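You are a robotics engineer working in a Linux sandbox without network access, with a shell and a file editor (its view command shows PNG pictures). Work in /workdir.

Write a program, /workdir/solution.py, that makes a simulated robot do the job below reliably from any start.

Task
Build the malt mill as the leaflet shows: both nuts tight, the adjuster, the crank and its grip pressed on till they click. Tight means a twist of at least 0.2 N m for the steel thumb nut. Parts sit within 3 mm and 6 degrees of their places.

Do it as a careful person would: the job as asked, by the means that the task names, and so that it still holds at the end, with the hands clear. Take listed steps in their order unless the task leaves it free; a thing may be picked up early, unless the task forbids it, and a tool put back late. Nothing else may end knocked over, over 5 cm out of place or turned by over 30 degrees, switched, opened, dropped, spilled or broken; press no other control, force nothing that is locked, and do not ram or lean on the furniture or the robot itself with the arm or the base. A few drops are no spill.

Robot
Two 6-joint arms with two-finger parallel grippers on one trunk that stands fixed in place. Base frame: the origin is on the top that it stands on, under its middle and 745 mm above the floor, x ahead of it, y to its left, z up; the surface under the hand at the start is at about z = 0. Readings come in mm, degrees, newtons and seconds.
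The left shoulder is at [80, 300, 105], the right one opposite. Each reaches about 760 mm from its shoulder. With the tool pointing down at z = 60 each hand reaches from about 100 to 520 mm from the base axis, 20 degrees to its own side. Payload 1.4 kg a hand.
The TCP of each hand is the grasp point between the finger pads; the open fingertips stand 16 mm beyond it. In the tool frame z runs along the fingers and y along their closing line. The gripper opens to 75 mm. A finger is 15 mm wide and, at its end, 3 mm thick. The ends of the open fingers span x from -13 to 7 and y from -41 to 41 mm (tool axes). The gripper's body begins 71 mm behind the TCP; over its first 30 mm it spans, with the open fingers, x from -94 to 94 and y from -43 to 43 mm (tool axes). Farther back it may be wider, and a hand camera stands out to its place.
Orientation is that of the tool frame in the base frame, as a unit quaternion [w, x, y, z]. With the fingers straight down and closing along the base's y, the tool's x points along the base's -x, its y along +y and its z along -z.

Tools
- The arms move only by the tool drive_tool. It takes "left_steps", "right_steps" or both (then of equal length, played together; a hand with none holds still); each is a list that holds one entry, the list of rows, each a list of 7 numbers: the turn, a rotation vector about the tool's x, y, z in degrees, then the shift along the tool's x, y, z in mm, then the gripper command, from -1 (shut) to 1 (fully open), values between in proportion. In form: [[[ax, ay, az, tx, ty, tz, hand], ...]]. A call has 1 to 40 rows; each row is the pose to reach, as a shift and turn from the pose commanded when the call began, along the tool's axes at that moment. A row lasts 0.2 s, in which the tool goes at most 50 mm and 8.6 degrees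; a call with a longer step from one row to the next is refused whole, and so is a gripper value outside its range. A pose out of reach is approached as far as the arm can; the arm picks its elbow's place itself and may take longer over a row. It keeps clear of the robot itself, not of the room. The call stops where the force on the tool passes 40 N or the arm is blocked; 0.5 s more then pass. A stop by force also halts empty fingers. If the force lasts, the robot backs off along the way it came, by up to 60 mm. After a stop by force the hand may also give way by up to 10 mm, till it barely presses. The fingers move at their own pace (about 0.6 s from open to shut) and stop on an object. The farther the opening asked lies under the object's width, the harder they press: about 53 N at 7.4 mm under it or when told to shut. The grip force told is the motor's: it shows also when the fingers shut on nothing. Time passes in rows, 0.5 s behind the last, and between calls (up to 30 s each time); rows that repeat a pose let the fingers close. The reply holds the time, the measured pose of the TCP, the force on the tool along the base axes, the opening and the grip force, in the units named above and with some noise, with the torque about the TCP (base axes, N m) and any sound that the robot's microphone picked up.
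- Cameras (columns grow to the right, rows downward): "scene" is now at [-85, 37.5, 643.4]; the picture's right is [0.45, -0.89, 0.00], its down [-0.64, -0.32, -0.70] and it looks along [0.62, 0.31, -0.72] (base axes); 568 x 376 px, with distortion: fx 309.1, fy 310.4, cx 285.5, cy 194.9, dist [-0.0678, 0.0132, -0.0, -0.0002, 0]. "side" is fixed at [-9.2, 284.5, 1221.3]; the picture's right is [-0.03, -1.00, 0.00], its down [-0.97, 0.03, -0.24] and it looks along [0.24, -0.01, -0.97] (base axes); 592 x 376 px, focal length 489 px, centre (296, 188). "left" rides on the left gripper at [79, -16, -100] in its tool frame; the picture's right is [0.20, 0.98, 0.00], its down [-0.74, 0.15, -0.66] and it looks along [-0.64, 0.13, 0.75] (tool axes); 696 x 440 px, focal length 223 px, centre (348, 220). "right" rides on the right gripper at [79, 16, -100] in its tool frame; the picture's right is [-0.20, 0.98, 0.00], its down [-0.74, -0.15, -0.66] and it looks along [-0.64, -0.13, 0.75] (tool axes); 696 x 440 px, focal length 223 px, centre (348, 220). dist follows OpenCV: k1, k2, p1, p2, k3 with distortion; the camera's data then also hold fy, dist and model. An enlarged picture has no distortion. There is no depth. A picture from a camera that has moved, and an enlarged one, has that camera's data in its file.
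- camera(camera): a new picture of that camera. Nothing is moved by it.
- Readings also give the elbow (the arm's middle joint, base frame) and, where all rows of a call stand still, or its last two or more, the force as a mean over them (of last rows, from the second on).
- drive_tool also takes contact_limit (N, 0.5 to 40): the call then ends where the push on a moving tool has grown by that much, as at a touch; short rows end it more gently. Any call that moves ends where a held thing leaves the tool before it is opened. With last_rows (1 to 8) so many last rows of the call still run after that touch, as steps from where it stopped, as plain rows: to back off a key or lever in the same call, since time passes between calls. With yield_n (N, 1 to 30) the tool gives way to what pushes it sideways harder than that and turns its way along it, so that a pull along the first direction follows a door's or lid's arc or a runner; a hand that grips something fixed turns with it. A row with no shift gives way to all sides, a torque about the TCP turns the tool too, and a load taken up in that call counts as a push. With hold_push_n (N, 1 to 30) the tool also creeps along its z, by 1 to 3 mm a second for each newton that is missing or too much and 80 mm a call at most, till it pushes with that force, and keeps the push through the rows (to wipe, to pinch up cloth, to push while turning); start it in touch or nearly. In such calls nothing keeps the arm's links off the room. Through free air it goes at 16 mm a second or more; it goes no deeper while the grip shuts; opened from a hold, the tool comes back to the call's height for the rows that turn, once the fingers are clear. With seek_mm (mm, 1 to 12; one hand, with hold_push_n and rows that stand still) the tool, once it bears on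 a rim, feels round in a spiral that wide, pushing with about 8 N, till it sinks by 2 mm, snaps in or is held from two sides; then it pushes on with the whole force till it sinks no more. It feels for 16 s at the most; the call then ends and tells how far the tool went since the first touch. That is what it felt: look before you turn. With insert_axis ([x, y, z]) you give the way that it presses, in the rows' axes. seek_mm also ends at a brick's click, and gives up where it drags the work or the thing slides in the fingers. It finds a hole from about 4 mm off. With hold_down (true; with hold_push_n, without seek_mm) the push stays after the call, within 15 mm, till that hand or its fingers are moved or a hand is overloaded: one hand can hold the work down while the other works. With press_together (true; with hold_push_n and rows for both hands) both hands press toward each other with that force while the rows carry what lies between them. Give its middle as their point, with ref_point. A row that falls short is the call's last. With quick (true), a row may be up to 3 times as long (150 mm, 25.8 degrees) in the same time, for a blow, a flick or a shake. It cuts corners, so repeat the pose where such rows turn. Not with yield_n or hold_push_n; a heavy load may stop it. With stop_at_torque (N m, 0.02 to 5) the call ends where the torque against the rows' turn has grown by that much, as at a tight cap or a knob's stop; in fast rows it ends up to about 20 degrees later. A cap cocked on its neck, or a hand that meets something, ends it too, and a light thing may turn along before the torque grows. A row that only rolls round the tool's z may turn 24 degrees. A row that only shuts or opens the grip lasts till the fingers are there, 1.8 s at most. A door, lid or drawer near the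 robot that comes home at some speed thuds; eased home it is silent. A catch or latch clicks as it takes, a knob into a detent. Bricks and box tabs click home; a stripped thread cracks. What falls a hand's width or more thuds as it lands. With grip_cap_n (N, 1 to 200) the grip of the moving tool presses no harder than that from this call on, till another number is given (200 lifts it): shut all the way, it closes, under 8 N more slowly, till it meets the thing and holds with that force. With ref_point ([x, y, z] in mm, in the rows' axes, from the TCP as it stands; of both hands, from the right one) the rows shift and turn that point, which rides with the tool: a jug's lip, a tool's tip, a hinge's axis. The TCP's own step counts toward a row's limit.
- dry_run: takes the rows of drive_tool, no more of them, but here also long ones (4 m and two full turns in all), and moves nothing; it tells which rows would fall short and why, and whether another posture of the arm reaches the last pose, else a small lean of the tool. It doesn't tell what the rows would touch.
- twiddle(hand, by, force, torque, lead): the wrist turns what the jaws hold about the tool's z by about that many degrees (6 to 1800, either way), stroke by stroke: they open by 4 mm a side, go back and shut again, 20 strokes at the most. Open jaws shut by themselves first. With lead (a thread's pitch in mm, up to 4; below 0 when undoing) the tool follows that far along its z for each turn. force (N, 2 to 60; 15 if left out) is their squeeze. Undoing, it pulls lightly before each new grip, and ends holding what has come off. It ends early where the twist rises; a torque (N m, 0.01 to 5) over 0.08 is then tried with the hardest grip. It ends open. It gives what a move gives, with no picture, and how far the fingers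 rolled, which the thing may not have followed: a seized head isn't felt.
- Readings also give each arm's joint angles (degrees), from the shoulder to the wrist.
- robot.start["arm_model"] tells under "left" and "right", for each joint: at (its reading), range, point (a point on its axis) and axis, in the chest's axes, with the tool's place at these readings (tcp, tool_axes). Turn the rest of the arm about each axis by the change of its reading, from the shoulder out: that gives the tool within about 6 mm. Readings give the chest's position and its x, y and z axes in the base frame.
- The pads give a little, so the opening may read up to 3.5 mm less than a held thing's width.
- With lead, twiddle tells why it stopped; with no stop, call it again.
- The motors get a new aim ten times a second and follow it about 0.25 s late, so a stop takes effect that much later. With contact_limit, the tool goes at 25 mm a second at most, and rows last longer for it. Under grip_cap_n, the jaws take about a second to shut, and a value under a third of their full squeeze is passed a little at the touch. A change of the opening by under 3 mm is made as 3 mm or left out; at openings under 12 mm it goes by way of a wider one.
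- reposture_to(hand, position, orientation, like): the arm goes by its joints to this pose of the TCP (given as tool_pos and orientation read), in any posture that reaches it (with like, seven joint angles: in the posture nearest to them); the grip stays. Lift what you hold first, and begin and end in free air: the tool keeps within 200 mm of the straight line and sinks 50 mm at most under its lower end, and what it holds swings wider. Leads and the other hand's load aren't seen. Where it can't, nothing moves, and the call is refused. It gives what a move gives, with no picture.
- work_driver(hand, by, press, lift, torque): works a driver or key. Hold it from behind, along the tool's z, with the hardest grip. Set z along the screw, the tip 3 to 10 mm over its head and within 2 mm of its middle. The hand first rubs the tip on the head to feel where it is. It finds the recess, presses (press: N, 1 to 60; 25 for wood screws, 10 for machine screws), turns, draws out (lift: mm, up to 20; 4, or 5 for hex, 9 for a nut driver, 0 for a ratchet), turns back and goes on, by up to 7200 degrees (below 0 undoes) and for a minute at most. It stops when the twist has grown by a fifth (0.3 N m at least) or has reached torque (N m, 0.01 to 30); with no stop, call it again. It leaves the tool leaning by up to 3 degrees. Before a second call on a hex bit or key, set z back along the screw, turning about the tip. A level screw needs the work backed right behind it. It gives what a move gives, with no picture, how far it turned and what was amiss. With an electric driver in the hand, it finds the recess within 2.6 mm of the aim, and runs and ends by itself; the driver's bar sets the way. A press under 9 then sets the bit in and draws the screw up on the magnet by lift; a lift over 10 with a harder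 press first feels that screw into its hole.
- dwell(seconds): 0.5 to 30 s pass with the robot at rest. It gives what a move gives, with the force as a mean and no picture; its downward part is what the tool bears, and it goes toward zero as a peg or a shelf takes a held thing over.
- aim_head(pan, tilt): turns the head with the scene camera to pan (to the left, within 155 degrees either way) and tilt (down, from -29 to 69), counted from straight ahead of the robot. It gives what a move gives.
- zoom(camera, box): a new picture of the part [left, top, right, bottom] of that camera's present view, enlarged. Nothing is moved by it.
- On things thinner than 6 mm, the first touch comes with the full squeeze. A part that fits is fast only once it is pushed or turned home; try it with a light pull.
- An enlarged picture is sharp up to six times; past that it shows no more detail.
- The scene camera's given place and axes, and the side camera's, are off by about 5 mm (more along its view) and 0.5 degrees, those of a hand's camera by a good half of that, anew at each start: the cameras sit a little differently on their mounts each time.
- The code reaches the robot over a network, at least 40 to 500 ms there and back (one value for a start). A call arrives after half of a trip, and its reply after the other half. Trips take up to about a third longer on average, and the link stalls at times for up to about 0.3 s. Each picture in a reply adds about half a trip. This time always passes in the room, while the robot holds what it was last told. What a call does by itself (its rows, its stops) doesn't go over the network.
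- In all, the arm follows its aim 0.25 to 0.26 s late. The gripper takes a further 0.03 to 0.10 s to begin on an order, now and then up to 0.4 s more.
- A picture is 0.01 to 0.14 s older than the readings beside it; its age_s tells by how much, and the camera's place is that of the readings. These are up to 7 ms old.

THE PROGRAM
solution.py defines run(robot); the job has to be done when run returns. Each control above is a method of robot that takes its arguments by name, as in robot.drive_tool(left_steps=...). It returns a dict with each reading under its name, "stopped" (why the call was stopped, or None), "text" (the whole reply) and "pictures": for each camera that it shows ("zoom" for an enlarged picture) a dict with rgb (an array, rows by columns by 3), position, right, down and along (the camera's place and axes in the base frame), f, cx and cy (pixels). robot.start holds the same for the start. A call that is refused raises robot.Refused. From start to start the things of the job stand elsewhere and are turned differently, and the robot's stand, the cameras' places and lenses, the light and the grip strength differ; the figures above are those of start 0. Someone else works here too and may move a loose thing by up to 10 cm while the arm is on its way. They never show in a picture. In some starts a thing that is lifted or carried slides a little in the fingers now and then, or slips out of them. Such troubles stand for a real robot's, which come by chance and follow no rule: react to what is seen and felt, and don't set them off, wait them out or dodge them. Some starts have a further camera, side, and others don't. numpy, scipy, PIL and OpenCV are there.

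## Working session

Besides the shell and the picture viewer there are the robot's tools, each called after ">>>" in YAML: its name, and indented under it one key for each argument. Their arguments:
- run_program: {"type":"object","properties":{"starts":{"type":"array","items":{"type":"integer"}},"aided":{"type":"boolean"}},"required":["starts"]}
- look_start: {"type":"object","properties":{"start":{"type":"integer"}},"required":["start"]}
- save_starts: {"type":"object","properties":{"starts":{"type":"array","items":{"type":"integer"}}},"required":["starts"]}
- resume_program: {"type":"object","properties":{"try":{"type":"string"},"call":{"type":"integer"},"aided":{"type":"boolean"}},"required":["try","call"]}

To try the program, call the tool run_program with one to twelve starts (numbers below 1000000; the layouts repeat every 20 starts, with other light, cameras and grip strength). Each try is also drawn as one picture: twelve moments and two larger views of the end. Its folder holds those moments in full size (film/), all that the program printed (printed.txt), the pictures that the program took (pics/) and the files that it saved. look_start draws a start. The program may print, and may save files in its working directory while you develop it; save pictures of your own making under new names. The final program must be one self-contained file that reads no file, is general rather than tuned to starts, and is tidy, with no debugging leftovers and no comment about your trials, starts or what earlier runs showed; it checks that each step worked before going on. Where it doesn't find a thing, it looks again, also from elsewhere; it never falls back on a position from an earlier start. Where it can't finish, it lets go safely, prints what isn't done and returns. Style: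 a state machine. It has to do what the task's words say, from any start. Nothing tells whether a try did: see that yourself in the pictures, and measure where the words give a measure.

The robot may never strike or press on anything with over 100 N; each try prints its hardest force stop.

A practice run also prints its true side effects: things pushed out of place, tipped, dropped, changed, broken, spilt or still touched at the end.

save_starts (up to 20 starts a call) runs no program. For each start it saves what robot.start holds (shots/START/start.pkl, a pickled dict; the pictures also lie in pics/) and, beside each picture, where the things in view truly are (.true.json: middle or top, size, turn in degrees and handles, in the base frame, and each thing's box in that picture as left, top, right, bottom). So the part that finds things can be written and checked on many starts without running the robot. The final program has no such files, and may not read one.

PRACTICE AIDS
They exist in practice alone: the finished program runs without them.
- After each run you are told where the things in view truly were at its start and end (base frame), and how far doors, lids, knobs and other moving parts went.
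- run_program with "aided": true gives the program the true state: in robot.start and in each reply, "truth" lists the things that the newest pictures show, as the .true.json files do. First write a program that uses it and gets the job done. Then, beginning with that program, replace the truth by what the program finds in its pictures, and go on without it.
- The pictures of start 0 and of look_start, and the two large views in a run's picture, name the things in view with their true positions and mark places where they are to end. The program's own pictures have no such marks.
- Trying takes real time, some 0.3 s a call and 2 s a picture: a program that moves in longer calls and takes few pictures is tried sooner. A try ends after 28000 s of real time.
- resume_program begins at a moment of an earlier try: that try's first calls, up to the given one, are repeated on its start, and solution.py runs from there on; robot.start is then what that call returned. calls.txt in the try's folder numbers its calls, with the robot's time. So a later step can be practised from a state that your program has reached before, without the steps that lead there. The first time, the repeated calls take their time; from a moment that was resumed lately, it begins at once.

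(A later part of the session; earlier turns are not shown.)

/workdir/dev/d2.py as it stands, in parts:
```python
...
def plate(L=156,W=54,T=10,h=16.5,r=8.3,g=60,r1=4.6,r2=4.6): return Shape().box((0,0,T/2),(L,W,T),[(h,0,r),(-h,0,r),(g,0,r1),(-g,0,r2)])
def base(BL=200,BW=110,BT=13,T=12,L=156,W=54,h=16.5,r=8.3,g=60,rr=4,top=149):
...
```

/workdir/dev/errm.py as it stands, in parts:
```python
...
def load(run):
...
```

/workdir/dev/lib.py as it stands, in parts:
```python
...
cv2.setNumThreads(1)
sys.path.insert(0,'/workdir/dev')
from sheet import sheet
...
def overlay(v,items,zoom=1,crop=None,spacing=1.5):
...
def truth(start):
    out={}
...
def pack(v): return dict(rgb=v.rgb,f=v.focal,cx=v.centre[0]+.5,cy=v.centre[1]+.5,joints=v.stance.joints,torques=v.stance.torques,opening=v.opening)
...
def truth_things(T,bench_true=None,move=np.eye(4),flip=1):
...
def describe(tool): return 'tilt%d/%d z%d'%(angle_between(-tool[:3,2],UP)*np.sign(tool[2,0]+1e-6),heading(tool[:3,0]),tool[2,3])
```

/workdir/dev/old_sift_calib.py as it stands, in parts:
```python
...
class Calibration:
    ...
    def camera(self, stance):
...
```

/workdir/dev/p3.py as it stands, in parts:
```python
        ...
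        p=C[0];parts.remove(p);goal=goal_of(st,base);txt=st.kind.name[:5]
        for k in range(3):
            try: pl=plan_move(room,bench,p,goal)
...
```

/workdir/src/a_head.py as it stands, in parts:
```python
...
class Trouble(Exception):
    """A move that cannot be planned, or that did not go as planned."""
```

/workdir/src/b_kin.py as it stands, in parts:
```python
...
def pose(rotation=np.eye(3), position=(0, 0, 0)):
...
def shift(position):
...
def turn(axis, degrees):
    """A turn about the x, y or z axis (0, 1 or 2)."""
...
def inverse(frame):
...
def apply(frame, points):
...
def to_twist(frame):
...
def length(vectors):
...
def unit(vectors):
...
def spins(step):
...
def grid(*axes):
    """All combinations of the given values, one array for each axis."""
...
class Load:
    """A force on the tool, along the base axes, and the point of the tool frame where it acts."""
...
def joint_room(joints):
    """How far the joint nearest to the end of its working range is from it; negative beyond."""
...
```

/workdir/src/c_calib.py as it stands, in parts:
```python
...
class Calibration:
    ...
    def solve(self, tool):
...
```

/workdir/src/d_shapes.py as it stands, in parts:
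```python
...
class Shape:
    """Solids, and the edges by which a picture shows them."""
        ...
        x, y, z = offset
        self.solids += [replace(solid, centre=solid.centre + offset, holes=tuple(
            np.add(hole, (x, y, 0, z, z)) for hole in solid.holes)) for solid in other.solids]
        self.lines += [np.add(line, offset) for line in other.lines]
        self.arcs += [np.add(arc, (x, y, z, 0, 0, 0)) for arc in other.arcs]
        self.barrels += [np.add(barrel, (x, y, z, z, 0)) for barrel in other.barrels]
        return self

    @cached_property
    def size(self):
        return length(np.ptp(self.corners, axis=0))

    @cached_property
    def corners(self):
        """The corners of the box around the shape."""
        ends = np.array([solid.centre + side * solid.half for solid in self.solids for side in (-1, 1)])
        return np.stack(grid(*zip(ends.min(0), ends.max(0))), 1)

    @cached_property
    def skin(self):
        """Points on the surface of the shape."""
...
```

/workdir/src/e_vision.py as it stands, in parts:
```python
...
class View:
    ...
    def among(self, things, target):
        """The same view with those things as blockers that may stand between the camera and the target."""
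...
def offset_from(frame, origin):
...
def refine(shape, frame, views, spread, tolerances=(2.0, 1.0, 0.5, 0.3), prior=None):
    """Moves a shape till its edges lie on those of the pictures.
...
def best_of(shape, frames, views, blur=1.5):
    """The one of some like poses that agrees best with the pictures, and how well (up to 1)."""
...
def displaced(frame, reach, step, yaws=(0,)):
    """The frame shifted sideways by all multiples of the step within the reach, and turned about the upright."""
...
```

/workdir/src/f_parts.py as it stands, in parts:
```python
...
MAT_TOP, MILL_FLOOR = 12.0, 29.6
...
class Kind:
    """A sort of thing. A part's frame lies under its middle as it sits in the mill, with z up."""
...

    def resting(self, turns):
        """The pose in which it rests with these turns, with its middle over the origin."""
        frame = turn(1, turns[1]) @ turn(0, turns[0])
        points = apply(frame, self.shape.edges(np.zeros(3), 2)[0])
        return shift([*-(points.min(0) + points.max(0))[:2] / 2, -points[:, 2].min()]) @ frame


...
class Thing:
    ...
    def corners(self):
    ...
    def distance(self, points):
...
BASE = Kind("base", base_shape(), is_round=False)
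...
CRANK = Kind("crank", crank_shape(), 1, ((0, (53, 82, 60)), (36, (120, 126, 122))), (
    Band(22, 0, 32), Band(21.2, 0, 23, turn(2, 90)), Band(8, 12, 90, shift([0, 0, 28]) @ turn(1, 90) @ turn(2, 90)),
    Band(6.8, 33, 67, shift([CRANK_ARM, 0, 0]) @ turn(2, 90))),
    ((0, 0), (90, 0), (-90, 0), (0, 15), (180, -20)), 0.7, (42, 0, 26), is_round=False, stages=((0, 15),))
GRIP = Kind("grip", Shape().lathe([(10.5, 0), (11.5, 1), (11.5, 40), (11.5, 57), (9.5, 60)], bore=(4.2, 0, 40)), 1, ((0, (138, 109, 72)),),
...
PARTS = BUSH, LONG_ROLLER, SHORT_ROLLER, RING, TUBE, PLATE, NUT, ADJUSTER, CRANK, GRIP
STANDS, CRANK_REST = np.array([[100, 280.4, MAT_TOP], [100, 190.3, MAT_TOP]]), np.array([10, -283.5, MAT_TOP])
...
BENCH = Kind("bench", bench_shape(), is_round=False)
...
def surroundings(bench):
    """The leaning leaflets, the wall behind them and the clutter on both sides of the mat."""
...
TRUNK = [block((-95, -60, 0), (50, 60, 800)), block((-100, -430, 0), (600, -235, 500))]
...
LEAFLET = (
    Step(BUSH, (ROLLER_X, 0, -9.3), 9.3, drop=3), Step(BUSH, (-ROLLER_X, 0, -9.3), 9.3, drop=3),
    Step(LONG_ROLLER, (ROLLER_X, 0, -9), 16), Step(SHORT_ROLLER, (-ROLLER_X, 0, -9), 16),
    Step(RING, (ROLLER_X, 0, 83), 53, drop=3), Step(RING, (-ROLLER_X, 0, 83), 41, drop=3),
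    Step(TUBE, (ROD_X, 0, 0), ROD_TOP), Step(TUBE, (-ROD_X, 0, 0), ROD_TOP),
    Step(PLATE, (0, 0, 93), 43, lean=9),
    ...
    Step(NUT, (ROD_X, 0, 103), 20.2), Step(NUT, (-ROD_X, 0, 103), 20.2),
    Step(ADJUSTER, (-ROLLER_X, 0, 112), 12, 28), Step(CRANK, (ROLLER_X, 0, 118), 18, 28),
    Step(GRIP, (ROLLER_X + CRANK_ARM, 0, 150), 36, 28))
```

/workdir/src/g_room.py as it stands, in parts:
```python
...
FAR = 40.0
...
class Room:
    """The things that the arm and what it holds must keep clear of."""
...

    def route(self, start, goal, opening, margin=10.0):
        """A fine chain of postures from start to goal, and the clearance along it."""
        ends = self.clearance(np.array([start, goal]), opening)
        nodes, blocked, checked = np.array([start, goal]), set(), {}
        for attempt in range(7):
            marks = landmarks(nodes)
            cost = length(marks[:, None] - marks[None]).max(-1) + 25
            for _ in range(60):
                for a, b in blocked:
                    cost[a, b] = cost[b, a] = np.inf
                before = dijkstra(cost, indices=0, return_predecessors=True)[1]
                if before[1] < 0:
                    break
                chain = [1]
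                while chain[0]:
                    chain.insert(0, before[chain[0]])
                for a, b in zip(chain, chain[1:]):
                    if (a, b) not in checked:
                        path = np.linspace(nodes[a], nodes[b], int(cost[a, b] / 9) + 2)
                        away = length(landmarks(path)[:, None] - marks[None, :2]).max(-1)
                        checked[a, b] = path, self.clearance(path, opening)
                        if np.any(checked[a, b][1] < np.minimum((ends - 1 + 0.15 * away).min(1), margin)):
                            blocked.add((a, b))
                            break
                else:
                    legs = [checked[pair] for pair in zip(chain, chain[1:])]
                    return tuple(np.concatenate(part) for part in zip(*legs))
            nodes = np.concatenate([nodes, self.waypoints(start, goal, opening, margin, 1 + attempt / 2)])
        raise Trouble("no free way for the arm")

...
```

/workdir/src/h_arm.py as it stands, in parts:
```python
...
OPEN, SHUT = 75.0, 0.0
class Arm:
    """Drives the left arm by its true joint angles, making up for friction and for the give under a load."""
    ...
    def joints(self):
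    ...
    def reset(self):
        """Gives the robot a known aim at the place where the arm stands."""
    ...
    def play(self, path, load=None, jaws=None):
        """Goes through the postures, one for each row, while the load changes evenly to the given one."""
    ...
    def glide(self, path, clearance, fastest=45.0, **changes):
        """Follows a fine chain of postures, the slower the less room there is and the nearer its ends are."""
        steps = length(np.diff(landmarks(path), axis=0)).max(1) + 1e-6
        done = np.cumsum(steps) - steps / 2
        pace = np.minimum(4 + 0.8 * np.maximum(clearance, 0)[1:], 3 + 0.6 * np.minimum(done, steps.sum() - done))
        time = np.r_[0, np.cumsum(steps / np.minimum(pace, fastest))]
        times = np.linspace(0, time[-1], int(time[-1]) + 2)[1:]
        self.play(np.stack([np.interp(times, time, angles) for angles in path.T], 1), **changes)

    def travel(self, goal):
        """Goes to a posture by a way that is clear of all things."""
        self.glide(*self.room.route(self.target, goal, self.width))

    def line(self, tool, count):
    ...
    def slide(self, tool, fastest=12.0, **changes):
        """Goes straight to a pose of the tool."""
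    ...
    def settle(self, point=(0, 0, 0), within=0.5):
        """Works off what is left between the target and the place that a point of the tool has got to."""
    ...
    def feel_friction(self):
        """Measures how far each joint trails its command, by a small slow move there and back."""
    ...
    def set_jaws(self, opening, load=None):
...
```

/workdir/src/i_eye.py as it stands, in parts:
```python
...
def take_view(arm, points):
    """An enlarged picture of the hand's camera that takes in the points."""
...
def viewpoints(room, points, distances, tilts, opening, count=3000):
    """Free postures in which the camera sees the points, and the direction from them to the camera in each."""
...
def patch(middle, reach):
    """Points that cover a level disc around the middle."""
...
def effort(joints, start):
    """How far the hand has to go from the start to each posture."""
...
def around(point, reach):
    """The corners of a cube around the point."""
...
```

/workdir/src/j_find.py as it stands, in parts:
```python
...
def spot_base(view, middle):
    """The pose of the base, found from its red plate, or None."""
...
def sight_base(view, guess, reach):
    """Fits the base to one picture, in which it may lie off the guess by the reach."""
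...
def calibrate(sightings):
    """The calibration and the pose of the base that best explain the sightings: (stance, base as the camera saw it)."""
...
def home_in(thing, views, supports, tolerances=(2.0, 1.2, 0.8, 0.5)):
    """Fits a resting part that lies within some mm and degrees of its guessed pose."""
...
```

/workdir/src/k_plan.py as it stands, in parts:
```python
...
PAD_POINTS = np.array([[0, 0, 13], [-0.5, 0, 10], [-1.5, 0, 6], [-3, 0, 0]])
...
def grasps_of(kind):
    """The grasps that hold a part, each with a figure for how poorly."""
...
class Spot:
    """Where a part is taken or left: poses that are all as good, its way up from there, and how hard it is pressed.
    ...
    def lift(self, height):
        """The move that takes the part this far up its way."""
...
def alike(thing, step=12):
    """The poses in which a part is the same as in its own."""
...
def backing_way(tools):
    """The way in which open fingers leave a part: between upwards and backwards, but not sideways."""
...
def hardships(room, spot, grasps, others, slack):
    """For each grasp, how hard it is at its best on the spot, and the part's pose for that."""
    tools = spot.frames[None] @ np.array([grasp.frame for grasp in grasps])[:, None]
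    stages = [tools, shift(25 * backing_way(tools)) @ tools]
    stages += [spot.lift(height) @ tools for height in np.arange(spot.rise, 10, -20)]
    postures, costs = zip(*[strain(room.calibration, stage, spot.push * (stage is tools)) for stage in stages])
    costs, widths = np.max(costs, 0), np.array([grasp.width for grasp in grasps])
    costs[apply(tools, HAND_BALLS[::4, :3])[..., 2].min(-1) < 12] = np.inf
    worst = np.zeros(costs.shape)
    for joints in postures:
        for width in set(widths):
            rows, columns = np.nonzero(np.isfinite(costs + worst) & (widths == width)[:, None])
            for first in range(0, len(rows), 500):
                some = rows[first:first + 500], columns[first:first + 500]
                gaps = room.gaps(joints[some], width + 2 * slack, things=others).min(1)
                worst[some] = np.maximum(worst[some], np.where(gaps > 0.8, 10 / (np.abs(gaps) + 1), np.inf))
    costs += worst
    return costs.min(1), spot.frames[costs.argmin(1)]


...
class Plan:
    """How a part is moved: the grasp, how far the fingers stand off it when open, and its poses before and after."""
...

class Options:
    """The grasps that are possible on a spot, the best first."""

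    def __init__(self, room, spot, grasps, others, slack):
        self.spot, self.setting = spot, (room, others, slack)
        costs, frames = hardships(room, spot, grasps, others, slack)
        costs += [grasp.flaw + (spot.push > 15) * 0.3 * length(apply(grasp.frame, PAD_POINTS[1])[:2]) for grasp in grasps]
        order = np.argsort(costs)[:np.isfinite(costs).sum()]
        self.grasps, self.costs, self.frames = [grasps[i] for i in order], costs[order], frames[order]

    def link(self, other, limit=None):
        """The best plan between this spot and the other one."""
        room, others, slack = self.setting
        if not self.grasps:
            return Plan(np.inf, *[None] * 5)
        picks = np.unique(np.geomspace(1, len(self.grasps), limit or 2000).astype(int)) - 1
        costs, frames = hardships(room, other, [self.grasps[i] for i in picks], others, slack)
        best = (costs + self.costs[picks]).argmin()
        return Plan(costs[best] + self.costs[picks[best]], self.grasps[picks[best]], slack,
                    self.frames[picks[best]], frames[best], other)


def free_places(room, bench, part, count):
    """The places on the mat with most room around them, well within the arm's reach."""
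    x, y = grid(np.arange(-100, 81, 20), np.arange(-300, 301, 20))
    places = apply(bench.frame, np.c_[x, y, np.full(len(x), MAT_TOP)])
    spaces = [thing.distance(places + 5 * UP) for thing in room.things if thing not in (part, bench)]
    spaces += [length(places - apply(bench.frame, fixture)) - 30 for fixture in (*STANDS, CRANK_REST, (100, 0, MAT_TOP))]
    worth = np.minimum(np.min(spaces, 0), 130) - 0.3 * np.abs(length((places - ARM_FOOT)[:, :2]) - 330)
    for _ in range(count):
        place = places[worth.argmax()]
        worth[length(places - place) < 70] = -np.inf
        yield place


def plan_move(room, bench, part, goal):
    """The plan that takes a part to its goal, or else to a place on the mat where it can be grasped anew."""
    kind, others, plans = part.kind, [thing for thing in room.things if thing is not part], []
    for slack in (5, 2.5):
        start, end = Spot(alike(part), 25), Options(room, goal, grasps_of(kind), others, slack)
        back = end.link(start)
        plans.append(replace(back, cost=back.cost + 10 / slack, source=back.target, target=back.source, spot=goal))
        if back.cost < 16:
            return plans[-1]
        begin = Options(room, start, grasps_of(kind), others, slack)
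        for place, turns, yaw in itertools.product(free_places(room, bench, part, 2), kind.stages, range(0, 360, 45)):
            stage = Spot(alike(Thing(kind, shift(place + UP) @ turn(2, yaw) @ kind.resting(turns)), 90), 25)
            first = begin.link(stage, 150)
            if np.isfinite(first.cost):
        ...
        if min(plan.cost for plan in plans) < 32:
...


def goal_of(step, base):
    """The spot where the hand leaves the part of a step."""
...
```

```bash
cd /workdir && python - <<'EOF'
p='/workdir/src/k_plan.py';s=open(p).read()
i=s.index('class Options:');j=s.index('def free_places');k=s.index('def plan_move');l=s.index('def goal_of')
s=s[:i]+'''def free_place(room, bench, part):
    """The place on the mat with most room around it, well within the arm's reach."""
    x, y = grid(np.arange(-100, 81, 20), np.arange(-300, 301, 20))
    places = apply(bench.frame, np.c_[x, y, np.full(len(x), MAT_TOP)])
    spaces = [thing.distance(places + 5 * UP) for thing in room.things if thing not in (part, bench)]
    spaces += [length(places - apply(bench.frame, fixture)) - 30 for fixture in (*STANDS, CRANK_REST, (100, 0, MAT_TOP))]
    worth = np.minimum(np.min(spaces, 0), 130) - 0.3 * np.abs(length((places - ARM_FOOT)[:, :2]) - 330)
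    return places[worth.argmax()]


def plan_move(room, bench, part, goal):
    """The first move on a part's easiest way to its goal, which may lead over the mat to grasp it anew."""
    kind, others, place = part.kind, [thing for thing in room.things if thing is not part], free_place(room, bench, part)
    grasps, plans = grasps_of(kind), []
    flaws = np.array([grasp.flaw for grasp in grasps])
    spots = [Spot(alike(part), 25), goal] + [
        Spot(alike(Thing(kind, shift(place + UP) @ turn(2, yaw) @ kind.resting(turns)), 90), 25)
        for turns in kind.stages for yaw in range(0, 360, 30)]
    for slack in (5, 2.5):
        table = []
        for count in (2, len(spots)):
            table += [hardships(room, spot, grasps, others, slack) for spot in spots[len(table):count]]
            costs = np.array([cost for cost, _ in table])
            moves = costs[:, None] + costs[None] + flaws + 10 / slack
            totals, before = dijkstra(moves.min(-1) + 5, indices=1, return_predecessors=True)
            if np.isfinite(totals[0]):
                best, after = moves[0, before[0]].argmin(), before[0]
                plans.append(Plan(totals[0], grasps[best], slack, table[0][1][best], table[after][1][best], spots[after]))
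                if totals[0] < (25 if count == 2 else 45):
                    return plans[-1]
    if not plans:
        raise Trouble(f"no grasp for the {kind.name}")
    return min(plans, key=lambda plan: plan.cost)


'''+s[l:]
s=s.replace("""    costs += worst
""","""    costs += worst + (spot.push > 15) * 0.3 * length(np.array([grasp.frame[:2, 3] for grasp in grasps]))[:, None]
""")
open(p,'w').write(s)
p='/workdir/src/f_parts.py';s=open(p).read()
s=s.replace("stages=((0, 15),))","stages=((0, 15), (-90, 0)))").replace("118), 18, 28)","118), 18, 3)")
open(p,'w').write(s)
EOF
cd dev && export OMP_NUM_THREADS=1 && sed -i 's/for k in range(3)/for k in range(4)/' p3.py && (python p3.py 0 1 2 3 4 5 6 > /tmp/o1 2>&1 & python p3.py 7 8 9 11 13 17 18 > /tmp/o2 2>&1 ; wait; cat /tmp/o1 /tmp/o2 | sed -E 's/(tube|nut|adjus|end p|ring) [0-9]+, //g')
```

```text
Still running in the background as job /tmp/bash_jobs.1000/7e45f56cc83e (pid 3678).
```

```bash
cat /tmp/bash_jobs.1000/7e45f56cc83e/stdout /tmp/bash_jobs.1000/7e45f56cc83e/stderr
```

```text
0 153s bush 16, bush 50(w16 tilt29/-4 z24>tilt-45/149 z36) > 34(w22 tilt14/149 z36>tilt0/-29 z37) > 19, long  14, short 12, bush 19, bush 17, crank 39(w8 tilt0/121 z36>tilt0/-60 z37) > 27(w7 tilt-50/-150 z31>tilt42/-72 z45) > 11, grip 15
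1 129s bush 16, bush 16, long  25(w32 tilt-40/169 z35>tilt-40/149 z36) > 12, short 13, bush 17, bush 17, crank 39(w8 tilt0/62 z36>tilt0/-60 z37) > 27(w7 tilt-50/-150 z31>tilt42/-72 z45) > 11, grip 16
2 107s bush 42(w16 tilt40/2 z23>tilt-50/149 z32) > 21(w22 tilt-40/-30 z32>tilt49/-30 z57), bush 16, long  17, short 12, bush 17, bush 17, crank 28(w7 tilt-40/-159 z32>tilt51/-47 z53) > 14, grip 16
3 117s bush 16, bush 16, long  15, short 13, bush 17, bush 17, crank 14, grip 28(w23 tilt-19/150 z35>tilt-19/-29 z36) > 15
4 113s bush 17, bush 16, long  15, short 12, bush 17, bush 17, crank 21(w22 tilt10/89 z37>tilt25/-29 z44) > 10, grip 14
5 160s bush 17, bush 16, long  15, short 32(w10 tilt-37/-75 z23>tilt-30/120 z37) > 13, bush 18, bush 17, crank 39(w8 tilt0/172 z36>tilt0/150 z37) > 27(w7 tilt-50/-120 z31>tilt42/-72 z45) > 11, grip 16
6 155s bush 17, bush 34(w22 tilt-9/-86 z22>tilt-9/-150 z36) > 19, long  22(w10 tilt37/-90 z26>tilt-80/-138 z134), short 12, ring 38(w23 tilt10/-132 z20>tilt10/-30 z32) > 22(w23 tilt-9/-126 z31>tilt-9/138 z146), bush 17, bush 17, crank 21(w22 tilt10/89 z37>tilt25/-29 z44) > 10, grip 14
7 148s bush 16, bush 23(w22 tilt-50/172 z22>tilt-50/138 z57), long  15, short 27(w32 tilt-31/-120 z24>tilt-30/-29 z37) > 13, bush 17, bush 18, crank 39(w8 tilt0/122 z36>tilt0/-60 z37) > 27(w7 tilt-50/-150 z31>tilt42/-72 z45) > 11, grip 15
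8 125s bush 17, bush 17, long  14, short 20, bush 18, bush 35(w22 tilt-20/-77 z23>tilt0/-29 z37) > 20, crank 39(w8 tilt0/-158 z36>tilt0/-60 z37) > 27(w7 tilt-50/-150 z31>tilt42/-72 z45) > 11, grip 15
9 116s bush 16, bush 16, long  15, short 15, bush 17, bush 17, crank 39(w8 tilt0/-141 z36>tilt0/-60 z37) > 27(w7 tilt-50/-150 z31>tilt42/-72 z45) > 11, grip 21(w23 tilt23/-162 z35>tilt-90/-5 z214)
11 144s bush 17, bush 17, long  10, short 26(w32 tilt-10/-170 z37>tilt-10/-29 z38) > 14, bush 17, bush 17, crank 40(w8 tilt0/-167 z36>tilt0/150 z37) > 27(w7 tilt-50/-120 z31>tilt42/-72 z45) > 11, grip 13
13 129s bush 16, bush 16, long  24(w32 tilt-23/158 z41>tilt-30/149 z37) > 12, short 15, bush 18, bush 17, crank 21(w22 tilt10/89 z37>tilt25/-29 z44) > 10, grip 14
17 167s bush 16, bush 35(w22 tilt-7/-130 z23>tilt9/-29 z36) > 21(w22 tilt-50/150 z31>tilt39/78 z59), long  13, short 12, bush 17, bush 41(w16 tilt40/-6 z23>tilt-50/149 z32) > 24(w22 tilt40/149 z32>tilt-50/-138 z160), crank 42(w8 tilt9/92 z35>tilt9/-60 z36) > 29(w7 tilt-50/-150 z31>tilt42/-42 z55) > 15, grip 14
18 191s bush 17, bush 17, long  24(w32 tilt-10/-165 z37>tilt-10/-29 z38) > 12, short 19, bush 17, bush 17, crank 39(w8 tilt0/-154 z36>tilt0/-60 z37) > 27(w7 tilt-50/-150 z31>tilt42/-72 z45) > 11, grip 29(w23 tilt-30/153 z23>tilt-30/149 z35) > 15
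```

```bash
cd /workdir
python - <<'EOF'
p='/workdir/src/h_arm.py';s=open(p).read()
s=s.replace('''        times = np.linspace(0, time[-1], int(time[-1]) + 2)[1:]
''','''        times = np.r_[np.linspace(0, time[-1], int(time[-1]) + 2)[1:], time[-1]]
''')
s=s.replace('''    def travel(self, goal):
        """Goes to a posture by a way that is clear of all things."""
        self.glide(*self.room.route(self.target, goal, self.width))
''','''    def travel(self, goal, jaws=None):
        """Goes to a posture by a way that is clear of all things."""
        self.glide(*self.room.route(self.target, goal, max(self.width, jaws or 0)), jaws=jaws)
''')
open(p,'w').write(s)

p='/workdir/src/g_room.py';s=open(p).read()
s=s.replace('''    def route(self, start''','''    def way_out(self, tool, opening):
        """The postures along the best straight way from a tight pose of the tool into free space."""
        ways = [UP] + list(unit(apply(spins(45), [1, 0, 1]))) + list(unit(apply(spins(45), [1, 0, 0.2])))
        if not self.held:
            ways = [backing_way(tool), -tool[:3, 2]] + [unit(way - tool[:3, 1] * (way @ tool[:3, 1])) for way in ways]
        options, steps = [], np.arange(0, 121, 4.0)
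        for rank, way in enumerate(ways):
            path = self.calibration.solve(shift(np.outer(steps, way)) @ tool)
            path = path[:max(np.argmin(np.r_[joint_room(path - self.calibration.errors[0]), -1] > 0), 1)]
            gaps = self.gaps(path, opening, self.held)
            closer = np.cumsum(np.maximum(np.minimum(gaps[0], 3) - gaps, 0).sum(1))
            costs = 5 * closer + 2 * np.maximum(14 - gaps.min(1), 0) + 0.1 * np.abs(steps[:len(path)] - 32) + min(rank, 2)
            options.append((costs.min(), path[:costs.argmin() + 1]))
        path = min(options, key=lambda option: option[0])[1]
        return np.concatenate([path[:1], path])

    def route(self, start''')
open(p,'w').write(s)

p='/workdir/src/f_parts.py';s=open(p).read()
s=s.replace('''    def resting(self, turns):''','''    @cached_property
    def middle(self):
        return self.shape.corners.mean(0)

    def resting(self, turns):''')
open(p,'w').write(s)
EOF
cat > src/l_hand.py <<'EOF'


# ---------------------------------------------------------------- taking parts and fitting them

def spread_along(frame, deviations):
    """The covariance of a twist whose standard deviations are given along the axes of a frame."""
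    axes = np.kron(np.eye(2), frame[:3, :3])
    return axes @ np.diag(np.square(deviations, dtype=float)) @ axes.T


def refit(thing, views, spread, tolerances=(1.5, 1.0, 0.6, 0.3, 0.2), pivot=None):
    """The thing moved onto its edges in the views, turning about the pivot, and the support that it finds there."""
    pivot = thing.kind.middle if pivot is None else pivot
    fit = refine(Shape().add(thing.kind.shape, -pivot), thing.frame @ shift(pivot), views, spread, tolerances)
    return fit.frame @ shift(-pivot), fit.support


class Hand:
    """The skills of the hand, guided by its camera."""

    def __init__(self, arm):
        self.arm, self.room, self.grasp = arm, arm.room, None

    def carried(self):
        """The held part, where it is in the room."""
        return Thing(self.room.held.kind, self.arm.tool @ self.room.held.frame)

    def look(self, points):
        return take_view(self.arm, points)

    def follow(self, path, fastest=10.0, **changes):
        self.arm.glide(path, np.full(len(path), FAR), fastest, **changes)

    def back_off(self):
        self.follow(self.room.way_out(self.room.calibration.tool(self.arm.target), self.arm.width))

    def sight(self, part, views):
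        """Takes one more picture of a resting part and corrects its pose."""
        views.append(self.look(around(part.middle(), 14 + part.kind.shape.size / 2.6)).among(self.room.things, part))
        frame = best_of(part.kind.shape, displaced(part.frame, 5 / len(views), 1), views[-1:], 1)[0]
        free = 3 if abs(frame[2, 2]) < 0.97 else 0.3
        frame, support = refit(Thing(part.kind, frame), views[-2:], [free, free, 3, 2, 2, 0.7])
        log("sight", part.kind.name, support, offset_from(frame, part.frame), views=views[-1:], things=[Thing(part.kind, frame)])
        if support < 0.3:
            raise Trouble(f"the {part.kind.name} is not where it was")
        part.frame = frame

    def take(self, part, plan):
        """Grasps a part as planned and lifts it."""
        arm, room, views = self.arm, self.room, []
        part.frame, self.grasp, opening = plan.source, plan.grasp, plan.grasp.width + 2 * plan.slack
        path = room.way_out(part.frame @ plan.grasp.frame, opening)
        away = room.calibration.tool(path[-1])[:3, 3] - room.calibration.tool(path[0])[:3, 3]
        arm.travel(path[-1], opening)
        for share in (0.5, 0):
            self.sight(part, views)
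            arm.slide(shift(share * away) @ part.frame @ plan.grasp.frame, 6)
        arm.settle(PAD_POINTS[1], 0.7)
        self.sight(part, views)
        miss = to_twist(inverse(arm.tool) @ part.frame @ plan.grasp.frame)
        if length(miss[3:]) > 1:
            arm.slide(part.frame @ plan.grasp.frame, 2)
            arm.settle(PAD_POINTS[1], 0.7)
        held = inverse(arm.tool) @ part.frame
        log("miss", miss, to_twist(held @ plan.grasp.frame), arm.width)
        arm.set_jaws(SHUT)
        log("shut", arm.width, arm.reply["left_finger_force"], arm.target - arm.joints)
        self.check_hold()
        room.things.remove(part)
        room.held = Thing(part.kind, shift([0, -(held @ plan.grasp.frame)[1, 3], 0]) @ held)
        arm.target = arm.joints
        weight = Load(-part.kind.weight * UP, apply(room.held.frame, part.kind.centre))
        arm.play([arm.target] * 2, weight)
        self.back_off()
        self.sight_held([self.look(self.carried().corners())])

    def check_hold(self):
        if not self.grasp.width - 4.5 < self.arm.width < self.grasp.width + 1.5:
            raise Trouble("the fingers do not hold the part")

    def sight_held(self, views):
        """Corrects the pose of the part between the fingers."""
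        part, tool = self.carried(), views[-1].tool
        self.check_hold()
        views = [view.among(self.room.things, part) for view in views]
        pivot = apply(inverse(self.room.held.frame), PAD_POINTS[1])
        frame, support = refit(part, views, spread_along(tool, [1, 3, 1, 0.7, 0.7, 0.7]), pivot=pivot)
        log("held", support, to_twist(inverse(tool) @ frame @ inverse(self.room.held.frame)), self.arm.width, views=views[-1:], things=[Thing(part.kind, frame)])
        if support < 0.3:
            raise Trouble(f"the {part.kind.name} has shifted in the fingers")
        self.room.held.frame = inverse(tool) @ frame

    def sight_mill(self, mill, views):
        """How the mill lies off its known pose, as seen from here."""
        whole = mill.whole()
        views = [copy.copy(view) for view in views]
        for view in views:
            view.blockers = [self.carried()] if self.room.held else []
        frame, support = refit(whole, views, [0.3, 0.3, 0.5, 2, 2, 1], pivot=np.array([0, 0, 40.0]))
        log("mill", support, offset_from(frame, whole.frame), views=views, things=[Thing(whole.kind, frame)])
        if support < 0.3:
            raise Trouble("the mill is not where it was")
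        return frame @ inverse(whole.frame)

    def lag(self, point):
        """How far a point of the tool lies off its target."""
        return apply(self.arm.tool - self.room.calibration.tool(self.arm.target), point)

    def insert(self, mill, step, plan):
        """Brings the held part over its seat, lines it up by sight and lowers it."""
        arm, room, spot = self.arm, self.room, plan.spot
        fix = np.eye(4)

        def tool_at(height):
            return fix @ spot.lift(height - step.drop) @ plan.target @ inverse(room.held.frame)

        tip, hover = room.held.frame[:3, 3], step.entry + 4
        path = room.way_out(tool_at(hover), arm.width)
        arm.travel(path[-1])
        self.follow(path[::-1])
        for attempt in range(3):
            arm.settle(tip, 0.4)
            mouth = apply(tool_at(step.entry), tip)
            wide = self.look(np.concatenate([around(mouth, 50), self.carried().corners()]))
            near = self.look(around(mouth + 8 * UP, 19))
            self.sight_held([wide, near])
            fix = self.sight_mill(mill, [wide, near])
            tip = room.held.frame[:3, 3]
            miss = apply(tool_at(hover) - arm.tool, tip)
            log("hover miss", miss)
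            arm.slide(tool_at(hover), 2)
            if length(miss[:2]) < 1:
                break
        arm.settle(tip, 0.3)
        log("lag", self.lag(tip))
        height = hover
        while height > 0:
            heights = np.linspace(height, max(height - 10, 0), 9 if height > step.entry - 4 else 4)
            arm.play(room.calibration.solve(np.array([tool_at(h) for h in heights[1:]])))
            height = heights[-1]
            log("down", height, self.lag(tip), arm.reply["left_wrist_force"], arm.clicks)
            if self.lag(tip)[2] > 3.5:
                break
        return tool_at

    def press(self, force, point):
        """Presses down at a point of the tool, and lets up again."""
        arm, before = self.arm, self.arm.load
        arm.play([arm.target] * int(3 + force / 3), Load(force * UP, point))
        log("press", force, self.lag(point), arm.reply["left_wrist_force"], arm.clicks)
        arm.play([arm.target] * 3, before)

    def release(self, opening):
        """Lets go of the held part and backs off; returns the part."""
        part = self.carried()
        self.arm.target = self.arm.joints
        self.arm.set_jaws(opening, Load())
        self.room.held = None
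        self.room.things.append(part)
        self.back_off()
        return part

    def put_down(self, plan):
        """Sets the held part on the mat."""
        tool = plan.target @ inverse(self.room.held.frame)
        path = self.room.way_out(tool, self.arm.width)
        self.arm.travel(path[-1])
        self.follow(path[::-1], 5)
        self.arm.settle(PAD_POINTS[1], 0.7)
        return self.release(self.grasp.width + 2 * plan.slack)


class Mill:
    """The base and the parts that sit on it."""

    def __init__(self, base):
        self.base, self.parts = base, []

    def whole(self):
        shape = Shape().add(BASE.shape, np.zeros(3))
        for part in self.parts:
            shape.add(part.kind.shape, apply(inverse(self.base.frame), part.frame[:3, 3]))
        return Thing(Kind("mill", shape), self.base.frame)
EOF
cat >> dev/lib.py <<'EOF'
LOG=dict(n=0,robot=None)
def log(*a,views=(),things=()):
    f=lambda x:('%.2f'%x if isinstance(x,(float,np.floating)) else np.array2string(np.asarray(x),precision=1,separator=' ').replace('  ',' ') if isinstance(x,(list,np.ndarray)) else str(x))
    r=LOG['robot'];tag=''
    if r is not None:
        for v in views:
            LOG['n']+=1;tag+=' #%d'%LOG['n'];os.makedirs('ov',exist_ok=True)
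            cv2.imwrite('ov/%03d.jpg'%LOG['n'],overlay(v,things,spacing=2)[...,::-1])
            pickle.dump((pack(v),v.tool,v.camera,[(t.kind.name,t.frame) for t in things],[(t.kind.name,t.frame) for t in v.blockers]),open('ov/%03d.pkl'%LOG['n'],'wb'))
    open('log.txt','a').write(' '.join(map(f,a))+tag+(' @%d'%r.calls if r else '')+'\n')
class Counted:
    def __init__(s,robot,calls=0): s.robot,s.calls,s.start,s.Refused=robot,calls,robot.start,robot.Refused;LOG['robot']=s
    def __getattr__(s,n):
        def f(**k):
            s.calls+=1;r=getattr(s.robot,n)(**k)
            if 'sound' in r or r.get('stopped'): log('ROBOT',n,r.get('stopped'),r.get('sound'))
            return r
        return f
KINDS={k.name:k for k in PARTS+(BASE,BENCH)}
def save_state(obj,robot,tag):
    class P(pickle.Pickler):
        def persistent_id(s,o):
            if o is robot: return 'robot'
            if isinstance(o,Kind) and KINDS.get(o.name) is o: return 'K'+o.name
            if isinstance(o,Step): return 'S%d'%LEAFLET.index(o)
            if isinstance(o,dict) and 'pictures' in o: return {k:v for k,v in o.items() if k!='pictures'}
    os.makedirs('states',exist_ok=True);P(open('states/%d.pkl'%robot.calls,'wb')).dump(obj);log('STATE',tag)
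def load_state(path,robot):
    class U(pickle.Unpickler):
        def persistent_load(s,i): return i if isinstance(i,dict) else robot if i=='robot' else KINDS[i[1:]] if i[0]=='K' else LEAFLET[int(i[1:])]
    return U(open(path,'rb')).load()
EOF
cat > dev/e5.py <<'EOF'
import sys;sys.path.insert(0,'/workdir/dev')
from lib import *
def startup(robot):
    room=Room();arm=Arm(robot,room);T=robot.start['truth'];T=T['things'] if isinstance(T,dict) else T
    box=lambda c,s:Thing(Kind('x',Shape().box((0,0,0),s)),shift(c))
    room.things=[box((400,350,85),(600,1200,170)),box((680,300,300),(200,1500,600))]+TRUNK
    arm.reset();up=arm.target+[0,-13,-7,-2,0,0];arm.glide(np.linspace(arm.target,up,10),np.full(10,20.),jaws=SHUT);arm.feel_friction()
    P=patch(np.array([340,310,30.]),200);Q,N=viewpoints(room,P,(380,430),(0,12),0);arm.travel(Q[effort(Q,arm.target).argmin()]);v=take_view(arm,P)
    B=spot_base(v,np.array([340,310,30.]));S=[(v.stance,inverse(v.camera)@B)];room.calibration,B=calibrate(S);arm.target=arm.joints
    pts=lambda:apply(B,np.r_[np.stack(grid((-112,0,112),(-68,68),(-20,)),1),np.stack(grid((-75,75),(-15,15),(128,)),1)]);Q,N=viewpoints(room,pts(),(240,320),(0,45),0,8000)
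    chosen=[arm.target]
    for k in range(11):
        d=np.min([length((Q-c)*[1,1,1,1,1,.6]) for c in chosen],0);chosen.append(Q[d.argmax()])
    chosen=chosen[1:]
    while chosen:
        q=chosen.pop(effort(np.array(chosen),arm.target).argmin());arm.travel(q);v=take_view(arm,pts());r=sight_base(v,B,36 if len(S)<5 else 9)
        if r.support>.45: S.append((v.stance,inverse(v.camera)@r.frame));room.calibration,B=calibrate(S);arm.target=arm.joints
    c=room.calibration;E=np.array([offset_from(c.tool(c.joints(s))@c.mount@m,B) for s,m in S]);log('cal',len(S),E.std(0),c.errors[0],arm.friction,arm.bias)
    bench=Thing(BENCH,B@turn(2,-90)@shift([45,0,-41.6]));base=Thing(BASE,B);plate=[t for t in T if 'plate' in t['name']][0]['centre']
    room.things=[base,bench]+surroundings(bench.frame)+TRUNK
    return dict(hand=Hand(arm),mill=Mill(base),bench=bench,parts=[],step=0,move=bench.frame@shift([100-plate[0],-plate[1],0]))
def locate(M,s):
    hand=M['hand'];room=hand.room;arm=hand.arm
    A,Bs=[truth_things(truth(s),move=M['move'],flip=f) for f in (1,-1)];room.things+=A;M['parts']=A
    for a,b in zip(A,Bs):
        if abs(a.frame[2,2])<.9 or a.kind is CRANK:
            P=around(a.middle(),a.kind.shape.size/2.4+10);Q,N=viewpoints(room,P,(170,230),(0,25),0);arm.travel(Q[effort(Q,arm.target).argmin()]);v=take_view(arm,P)
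            F=[home_in(t,[v],room.things[:2]) for t in (a,b)];f=max(F,key=lambda f:f.score);a.frame=f.thing.frame;log('locate',a.kind.name,[x.score for x in F],views=[v],things=[a])
def one_step(M,k):
    hand,mill=M['hand'],M['mill'];room=hand.room;st=LEAFLET[k];goal=goal_of(st,mill.base)
    part=max((p for p in M['parts'] if p.kind is st.kind),key=lambda p:p.frame[2,2]*(1 if k<9 else -1))
    while True:
        pl=plan_move(room,M['bench'],part,goal);log('PLAN',k,st.kind.name,pl.cost,pl.grasp.width,pl.slack,describe(pl.source@pl.grasp.frame),describe(pl.target@pl.grasp.frame),pl.spot is goal)
        hand.take(part,pl);M['parts'].remove(part)
        if pl.spot is goal: break
        part=hand.put_down(pl);M['parts'].append(part);part.frame=shift(-UP)@part.frame;hand.sight(part,[])
    hand.insert(mill,st,pl);hand.press(st.push,room.held.frame[:3,3])
    part=hand.release(pl.grasp.width+2*pl.slack);seat=mill.base.frame@shift(st.seat);log('released',apply(inverse(seat),part.frame[:3,3]))
    part.frame=seat;v=hand.look(around(part.middle(),45));fix=hand.sight_mill(mill,[v]);fr,sup=refit(Thing(part.kind,fix@seat),[v.among(room.things,part)],[1,1,1,.5,.5,3],(3,2,1,.5,.3))
    log('check',sup,offset_from(fr,fix@seat),views=[v],things=[Thing(part.kind,fr)]);mill.parts.append(part)
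def run(robot,s=0,steps=range(4),state=None):
    robot=Counted(robot,int(state.split('/')[-1][:-4]) if state else 0)
    if state: M=load_state(state,robot)
    else: M=startup(robot);locate(M,s);save_state(M,robot,'located')
    for k in steps:
        one_step(M,k);save_state(M,robot,'step %d'%k)
EOF
cat > solution.py <<'EOF'
import sys;sys.path.insert(0,'/workdir/dev')
import e5
def run(robot): e5.run(robot,4,range(3))
EOF
cd dev && python -c "import lib"
```

```text
(no output)
```

>>> run_program:
  starts: [4]
  aided: true

```text
start 4: the program crashed; ended at 217 s after 118 calls; force stops 0; side effects: mm board is still touched; picture: runs/013_start4/film.png
truly, at the start (base frame, mm): bronze bush middle [201.0, 704.0, 8.0], turned -104.0 degrees; bronze bush middle [303.0, 452.0, 20.0], turned 117.0 degrees; bronze bush middle [287.0, 676.0, 20.0], turned 103.0 degrees; bronze bush middle [297.0, 633.0, 20.0], turned 64.0 degrees; long drive roller middle [477.0, 645.0, 28.0], turned 97.0 degrees; short idler roller middle [448.0, 699.0, 66.0], turned -28.0 degrees; white thrust ring middle [404.0, 479.0, 17.0], turned 121.0 degrees; black spacer tube middle [470.0, 150.0, 59.0], turned -90.0 degrees; white thrust ring middle [355.0, 460.0, 17.0], turned -68.0 degrees; black spacer tube middle [470.0, 80.0, 59.0], turned -90.0 degrees; red end plate middle [460.0, 320.0, 27.0], turned -90.0 degrees; steel thumb nut middle [292.0, 172.0, 20.0], turned -104.0 degrees; steel thumb nut middle [411.0, 112.0, 20.0], turned 103.0 degrees; yellow gap adjuster middle [330.0, 20.0, 20.0], turned -143.0 degrees; green crank middle [370.0, 80.0, 46.0], turned 90.0 degrees; wooden crank grip middle [208.0, 70.0, 24.0], turned 176.0 degrees
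truly, at the end (base frame, mm): bronze bush middle [315.0, 337.0, 41.0], turned 96.0 degrees; bronze bush middle [314.0, 304.0, 46.0], turned 33.0 degrees; bronze bush middle [287.0, 676.0, 20.0], turned 103.0 degrees; bronze bush middle [297.0, 633.0, 20.0], turned 64.0 degrees; long drive roller middle [478.0, 637.0, 28.0], turned 97.0 degrees; short idler roller middle [448.0, 699.0, 66.0], turned -28.0 degrees; white thrust ring middle [404.0, 479.0, 17.0], turned 121.0 degrees; black spacer tube middle [470.0, 150.0, 59.0], turned -90.0 degrees; white thrust ring middle [355.0, 460.0, 17.0], turned -68.0 degrees; black spacer tube middle [470.0, 80.0, 59.0], turned -90.0 degrees; red end plate middle [460.0, 320.0, 27.0], turned -90.0 degrees; steel thumb nut middle [292.0, 172.0, 20.0], turned -104.0 degrees; steel thumb nut middle [411.0, 112.0, 20.0], turned 103.0 degrees; yellow gap adjuster middle [330.0, 20.0, 20.0], turned -143.0 degrees; green crank middle [370.0, 80.0, 46.0], turned 90.0 degrees; wooden crank grip middle [207.0, 65.0, 23.0], turned -103.0 degrees
Traceback (most recent call last):
  File "solution.py", line 3, in run
    def run(robot): e5.run(robot,4,range(3))
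                    ~~~~~~^^^^^^^^^^^^^^^^^^
  File "/workdir/dev/e5.py", line 46, in run
    one_step(M,k);save_state(M,robot,'step %d'%k)
    ~~~~~~~~^^^^^
  File "/workdir/dev/e5.py", line 34, in one_step
    hand.take(part,pl);M['parts'].remove(part)
    ~~~~~~~~~^^^^^^^^^
  File "/workdir/src/l_hand.py", line 59, in take
    self.sight(part, views)
    ~~~~~~~~~~^^^^^^^^^^^^^
  File "/workdir/src/l_hand.py", line 45, in sight
    raise Trouble(f"the {part.kind.name} is not where it was")
lib.Trouble: the long roller is not where it was
```

```bash
cd /workdir/runs/013_start4 && cat log.txt; tail -3 calls.txt
```

```text
cal 12 [0.1 0.1 0.1 0.2 0.2 0.3] [ 0.  0.1 0.1 0.4 -1.  1.3] [0.1 0.3 0. 0.2 0.1 0.2] [-0. -0. -0. -0. -0.1 0.1] @28
locate long roller [0.5 0.9] #1 @30
locate crank [0.6 0.4] #2 @32
locate grip [-0.4 -0.5] #3 @34
STATE located @34
PLAN 0 bush 16.53 22 5 tilt0/-62 z25 tilt0/137 z60 True @34
sight bush 0.44 [ 0.1 0.1 -0. -0.7 2.2 1.8] #4 @37
sight bush 0.37 [ 0.1 0. -0.  0.3 -0.6 1.8] #5 @39
sight bush 0.49 [ 0.1 0.2 0. -0.2 -0.2 0.4] #6 @44
miss [-0.2 -0.2 0.3 -0.1 -0.1 -0.6] [-0.2 -0.2 0.3 -0.1 -0.1 -0.6] 32.00 @44
shut 21.10 58.50 [ 0.2 0.1 -0.2 0.  0.3 -0.1] @45
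held 0.44 [-0.5 0.2 -0.  0.2 -0. -0.3] 21.10 #7 @48
held 0.51 [ 1.1 -1.1 0.  0.8 0.3 -0.5] 21.10 #8 @57
mill 0.59 [-0. -0.2 0.  0.  0.1 1.2] #9 #10 @57
hover miss [-1. -0.4 0.3] @57
held 0.52 [ 0.2 -0.1 0.  0.1 -0. -0.3] 21.10 #11 @64
mill 0.60 [-0. -0.1 0. -0.1 0.6 1.3] #12 #13 @64
hover miss [ 0.6 -0.6 0.3] @64
lag [-0.1 -0.1 -0.1] @69
down 3.30 [-0.2 0.1 0.5] [ 0.3 -0.5 -0.4] 0 @70
down 0.00 [ 0. -0.5 1.7] [ 0.3 -0.4 0.8] 0 @71
press 8.00 [-0.5 -0.4 1.5] [-0.2 1.2 8.9] 0 @72
released [1. 0.1 2.9] @75
mill 0.60 [ 0. -0.1 -0.1 0.5 -0.5 1.3] #14 @76
check 0.62 [ 1.1 1.7 -0. -0.1 0.7 0.7] #15 @76
STATE step 0 @76
PLAN 1 bush 16.35 22 5 tilt0/-57 z37 tilt0/-138 z60 True @76
sight bush 0.46 [-0. -0.2 -0. -0.1 0.2 0.8] #16 @79
sight bush 0.39 [ 0.1 0.  0.1 0.3 -0.3 1.4] #17 @81
sight bush 0.52 [ 0. -0.3 -0.1 -0.2 0.4 -0.2] #18 @85
miss [ 0.4 0.2 0.2 -0.5 0.1 -0.5] [ 0.4 0.2 0.2 -0.5 0.1 -0.5] 32.20 @85
shut 21.00 58.60 [-0.1 -0.1 0.2 -0.1 -0.4 -0.2] @86
held 0.47 [-1.3 0.2 0.  0.3 -0.2 0.6] 21.00 #19 @89
held 0.46 [-1.1 1.  0. -0.4 -0.1 0.4] 21.00 #20 @97
mill 0.66 [-0. -0.2 0. -0.3 0.2 1.2] #21 #22 @97
hover miss [-0.8 -0.1 1. ] @97
lag [ 0.9 0.7 -0.6] @102
down 3.30 [ 1.1 -1.1 5.4] [-0.8 0.4 6.8] 0 @103
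press 8.00 [ 1. -0.7 5.3] [-1.2 0.8 13.1] 0 @104
released [-0.9 -0.9 9.9] @107
mill 0.56 [-0. -0.1 0.1 -0.3 0.1 1.4] #23 @108
check 0.22 [-0.1 -0.4 0. -0.7 0.2 -2.1] #24 @108
STATE step 1 @108
PLAN 2 long roller 28.42 32 5 tilt-29/-175 z42 tilt-30/149 z40 False @108
sight long roller 0.43 [ 0.1 -0.5 -0.2 0.7 -7.4 -0.6] #25 @110
sight long roller 0.36 [-0.  0.2 0.2 -0.1 -0.4 0.9] #26 @112
sight long roller 0.29 [ 0. -0.1 -0.2 -0.1 -0.1 0.1] #27 @118
116 215.7 s drive_tool
117 216.7 s drive_tool
118 216.8 s zoom
```

```bash
cd /workdir/runs/013_start4 && python ../../dev/sheet.py 3 1800 ov/004.jpg ov/006.jpg ov/007.jpg ov/009.jpg ov/010.jpg ov/011.jpg ov/015.jpg ov/020.jpg ov/022.jpg ov/024.jpg ov/025.jpg ov/027.jpg
```

```text
(no output)
```

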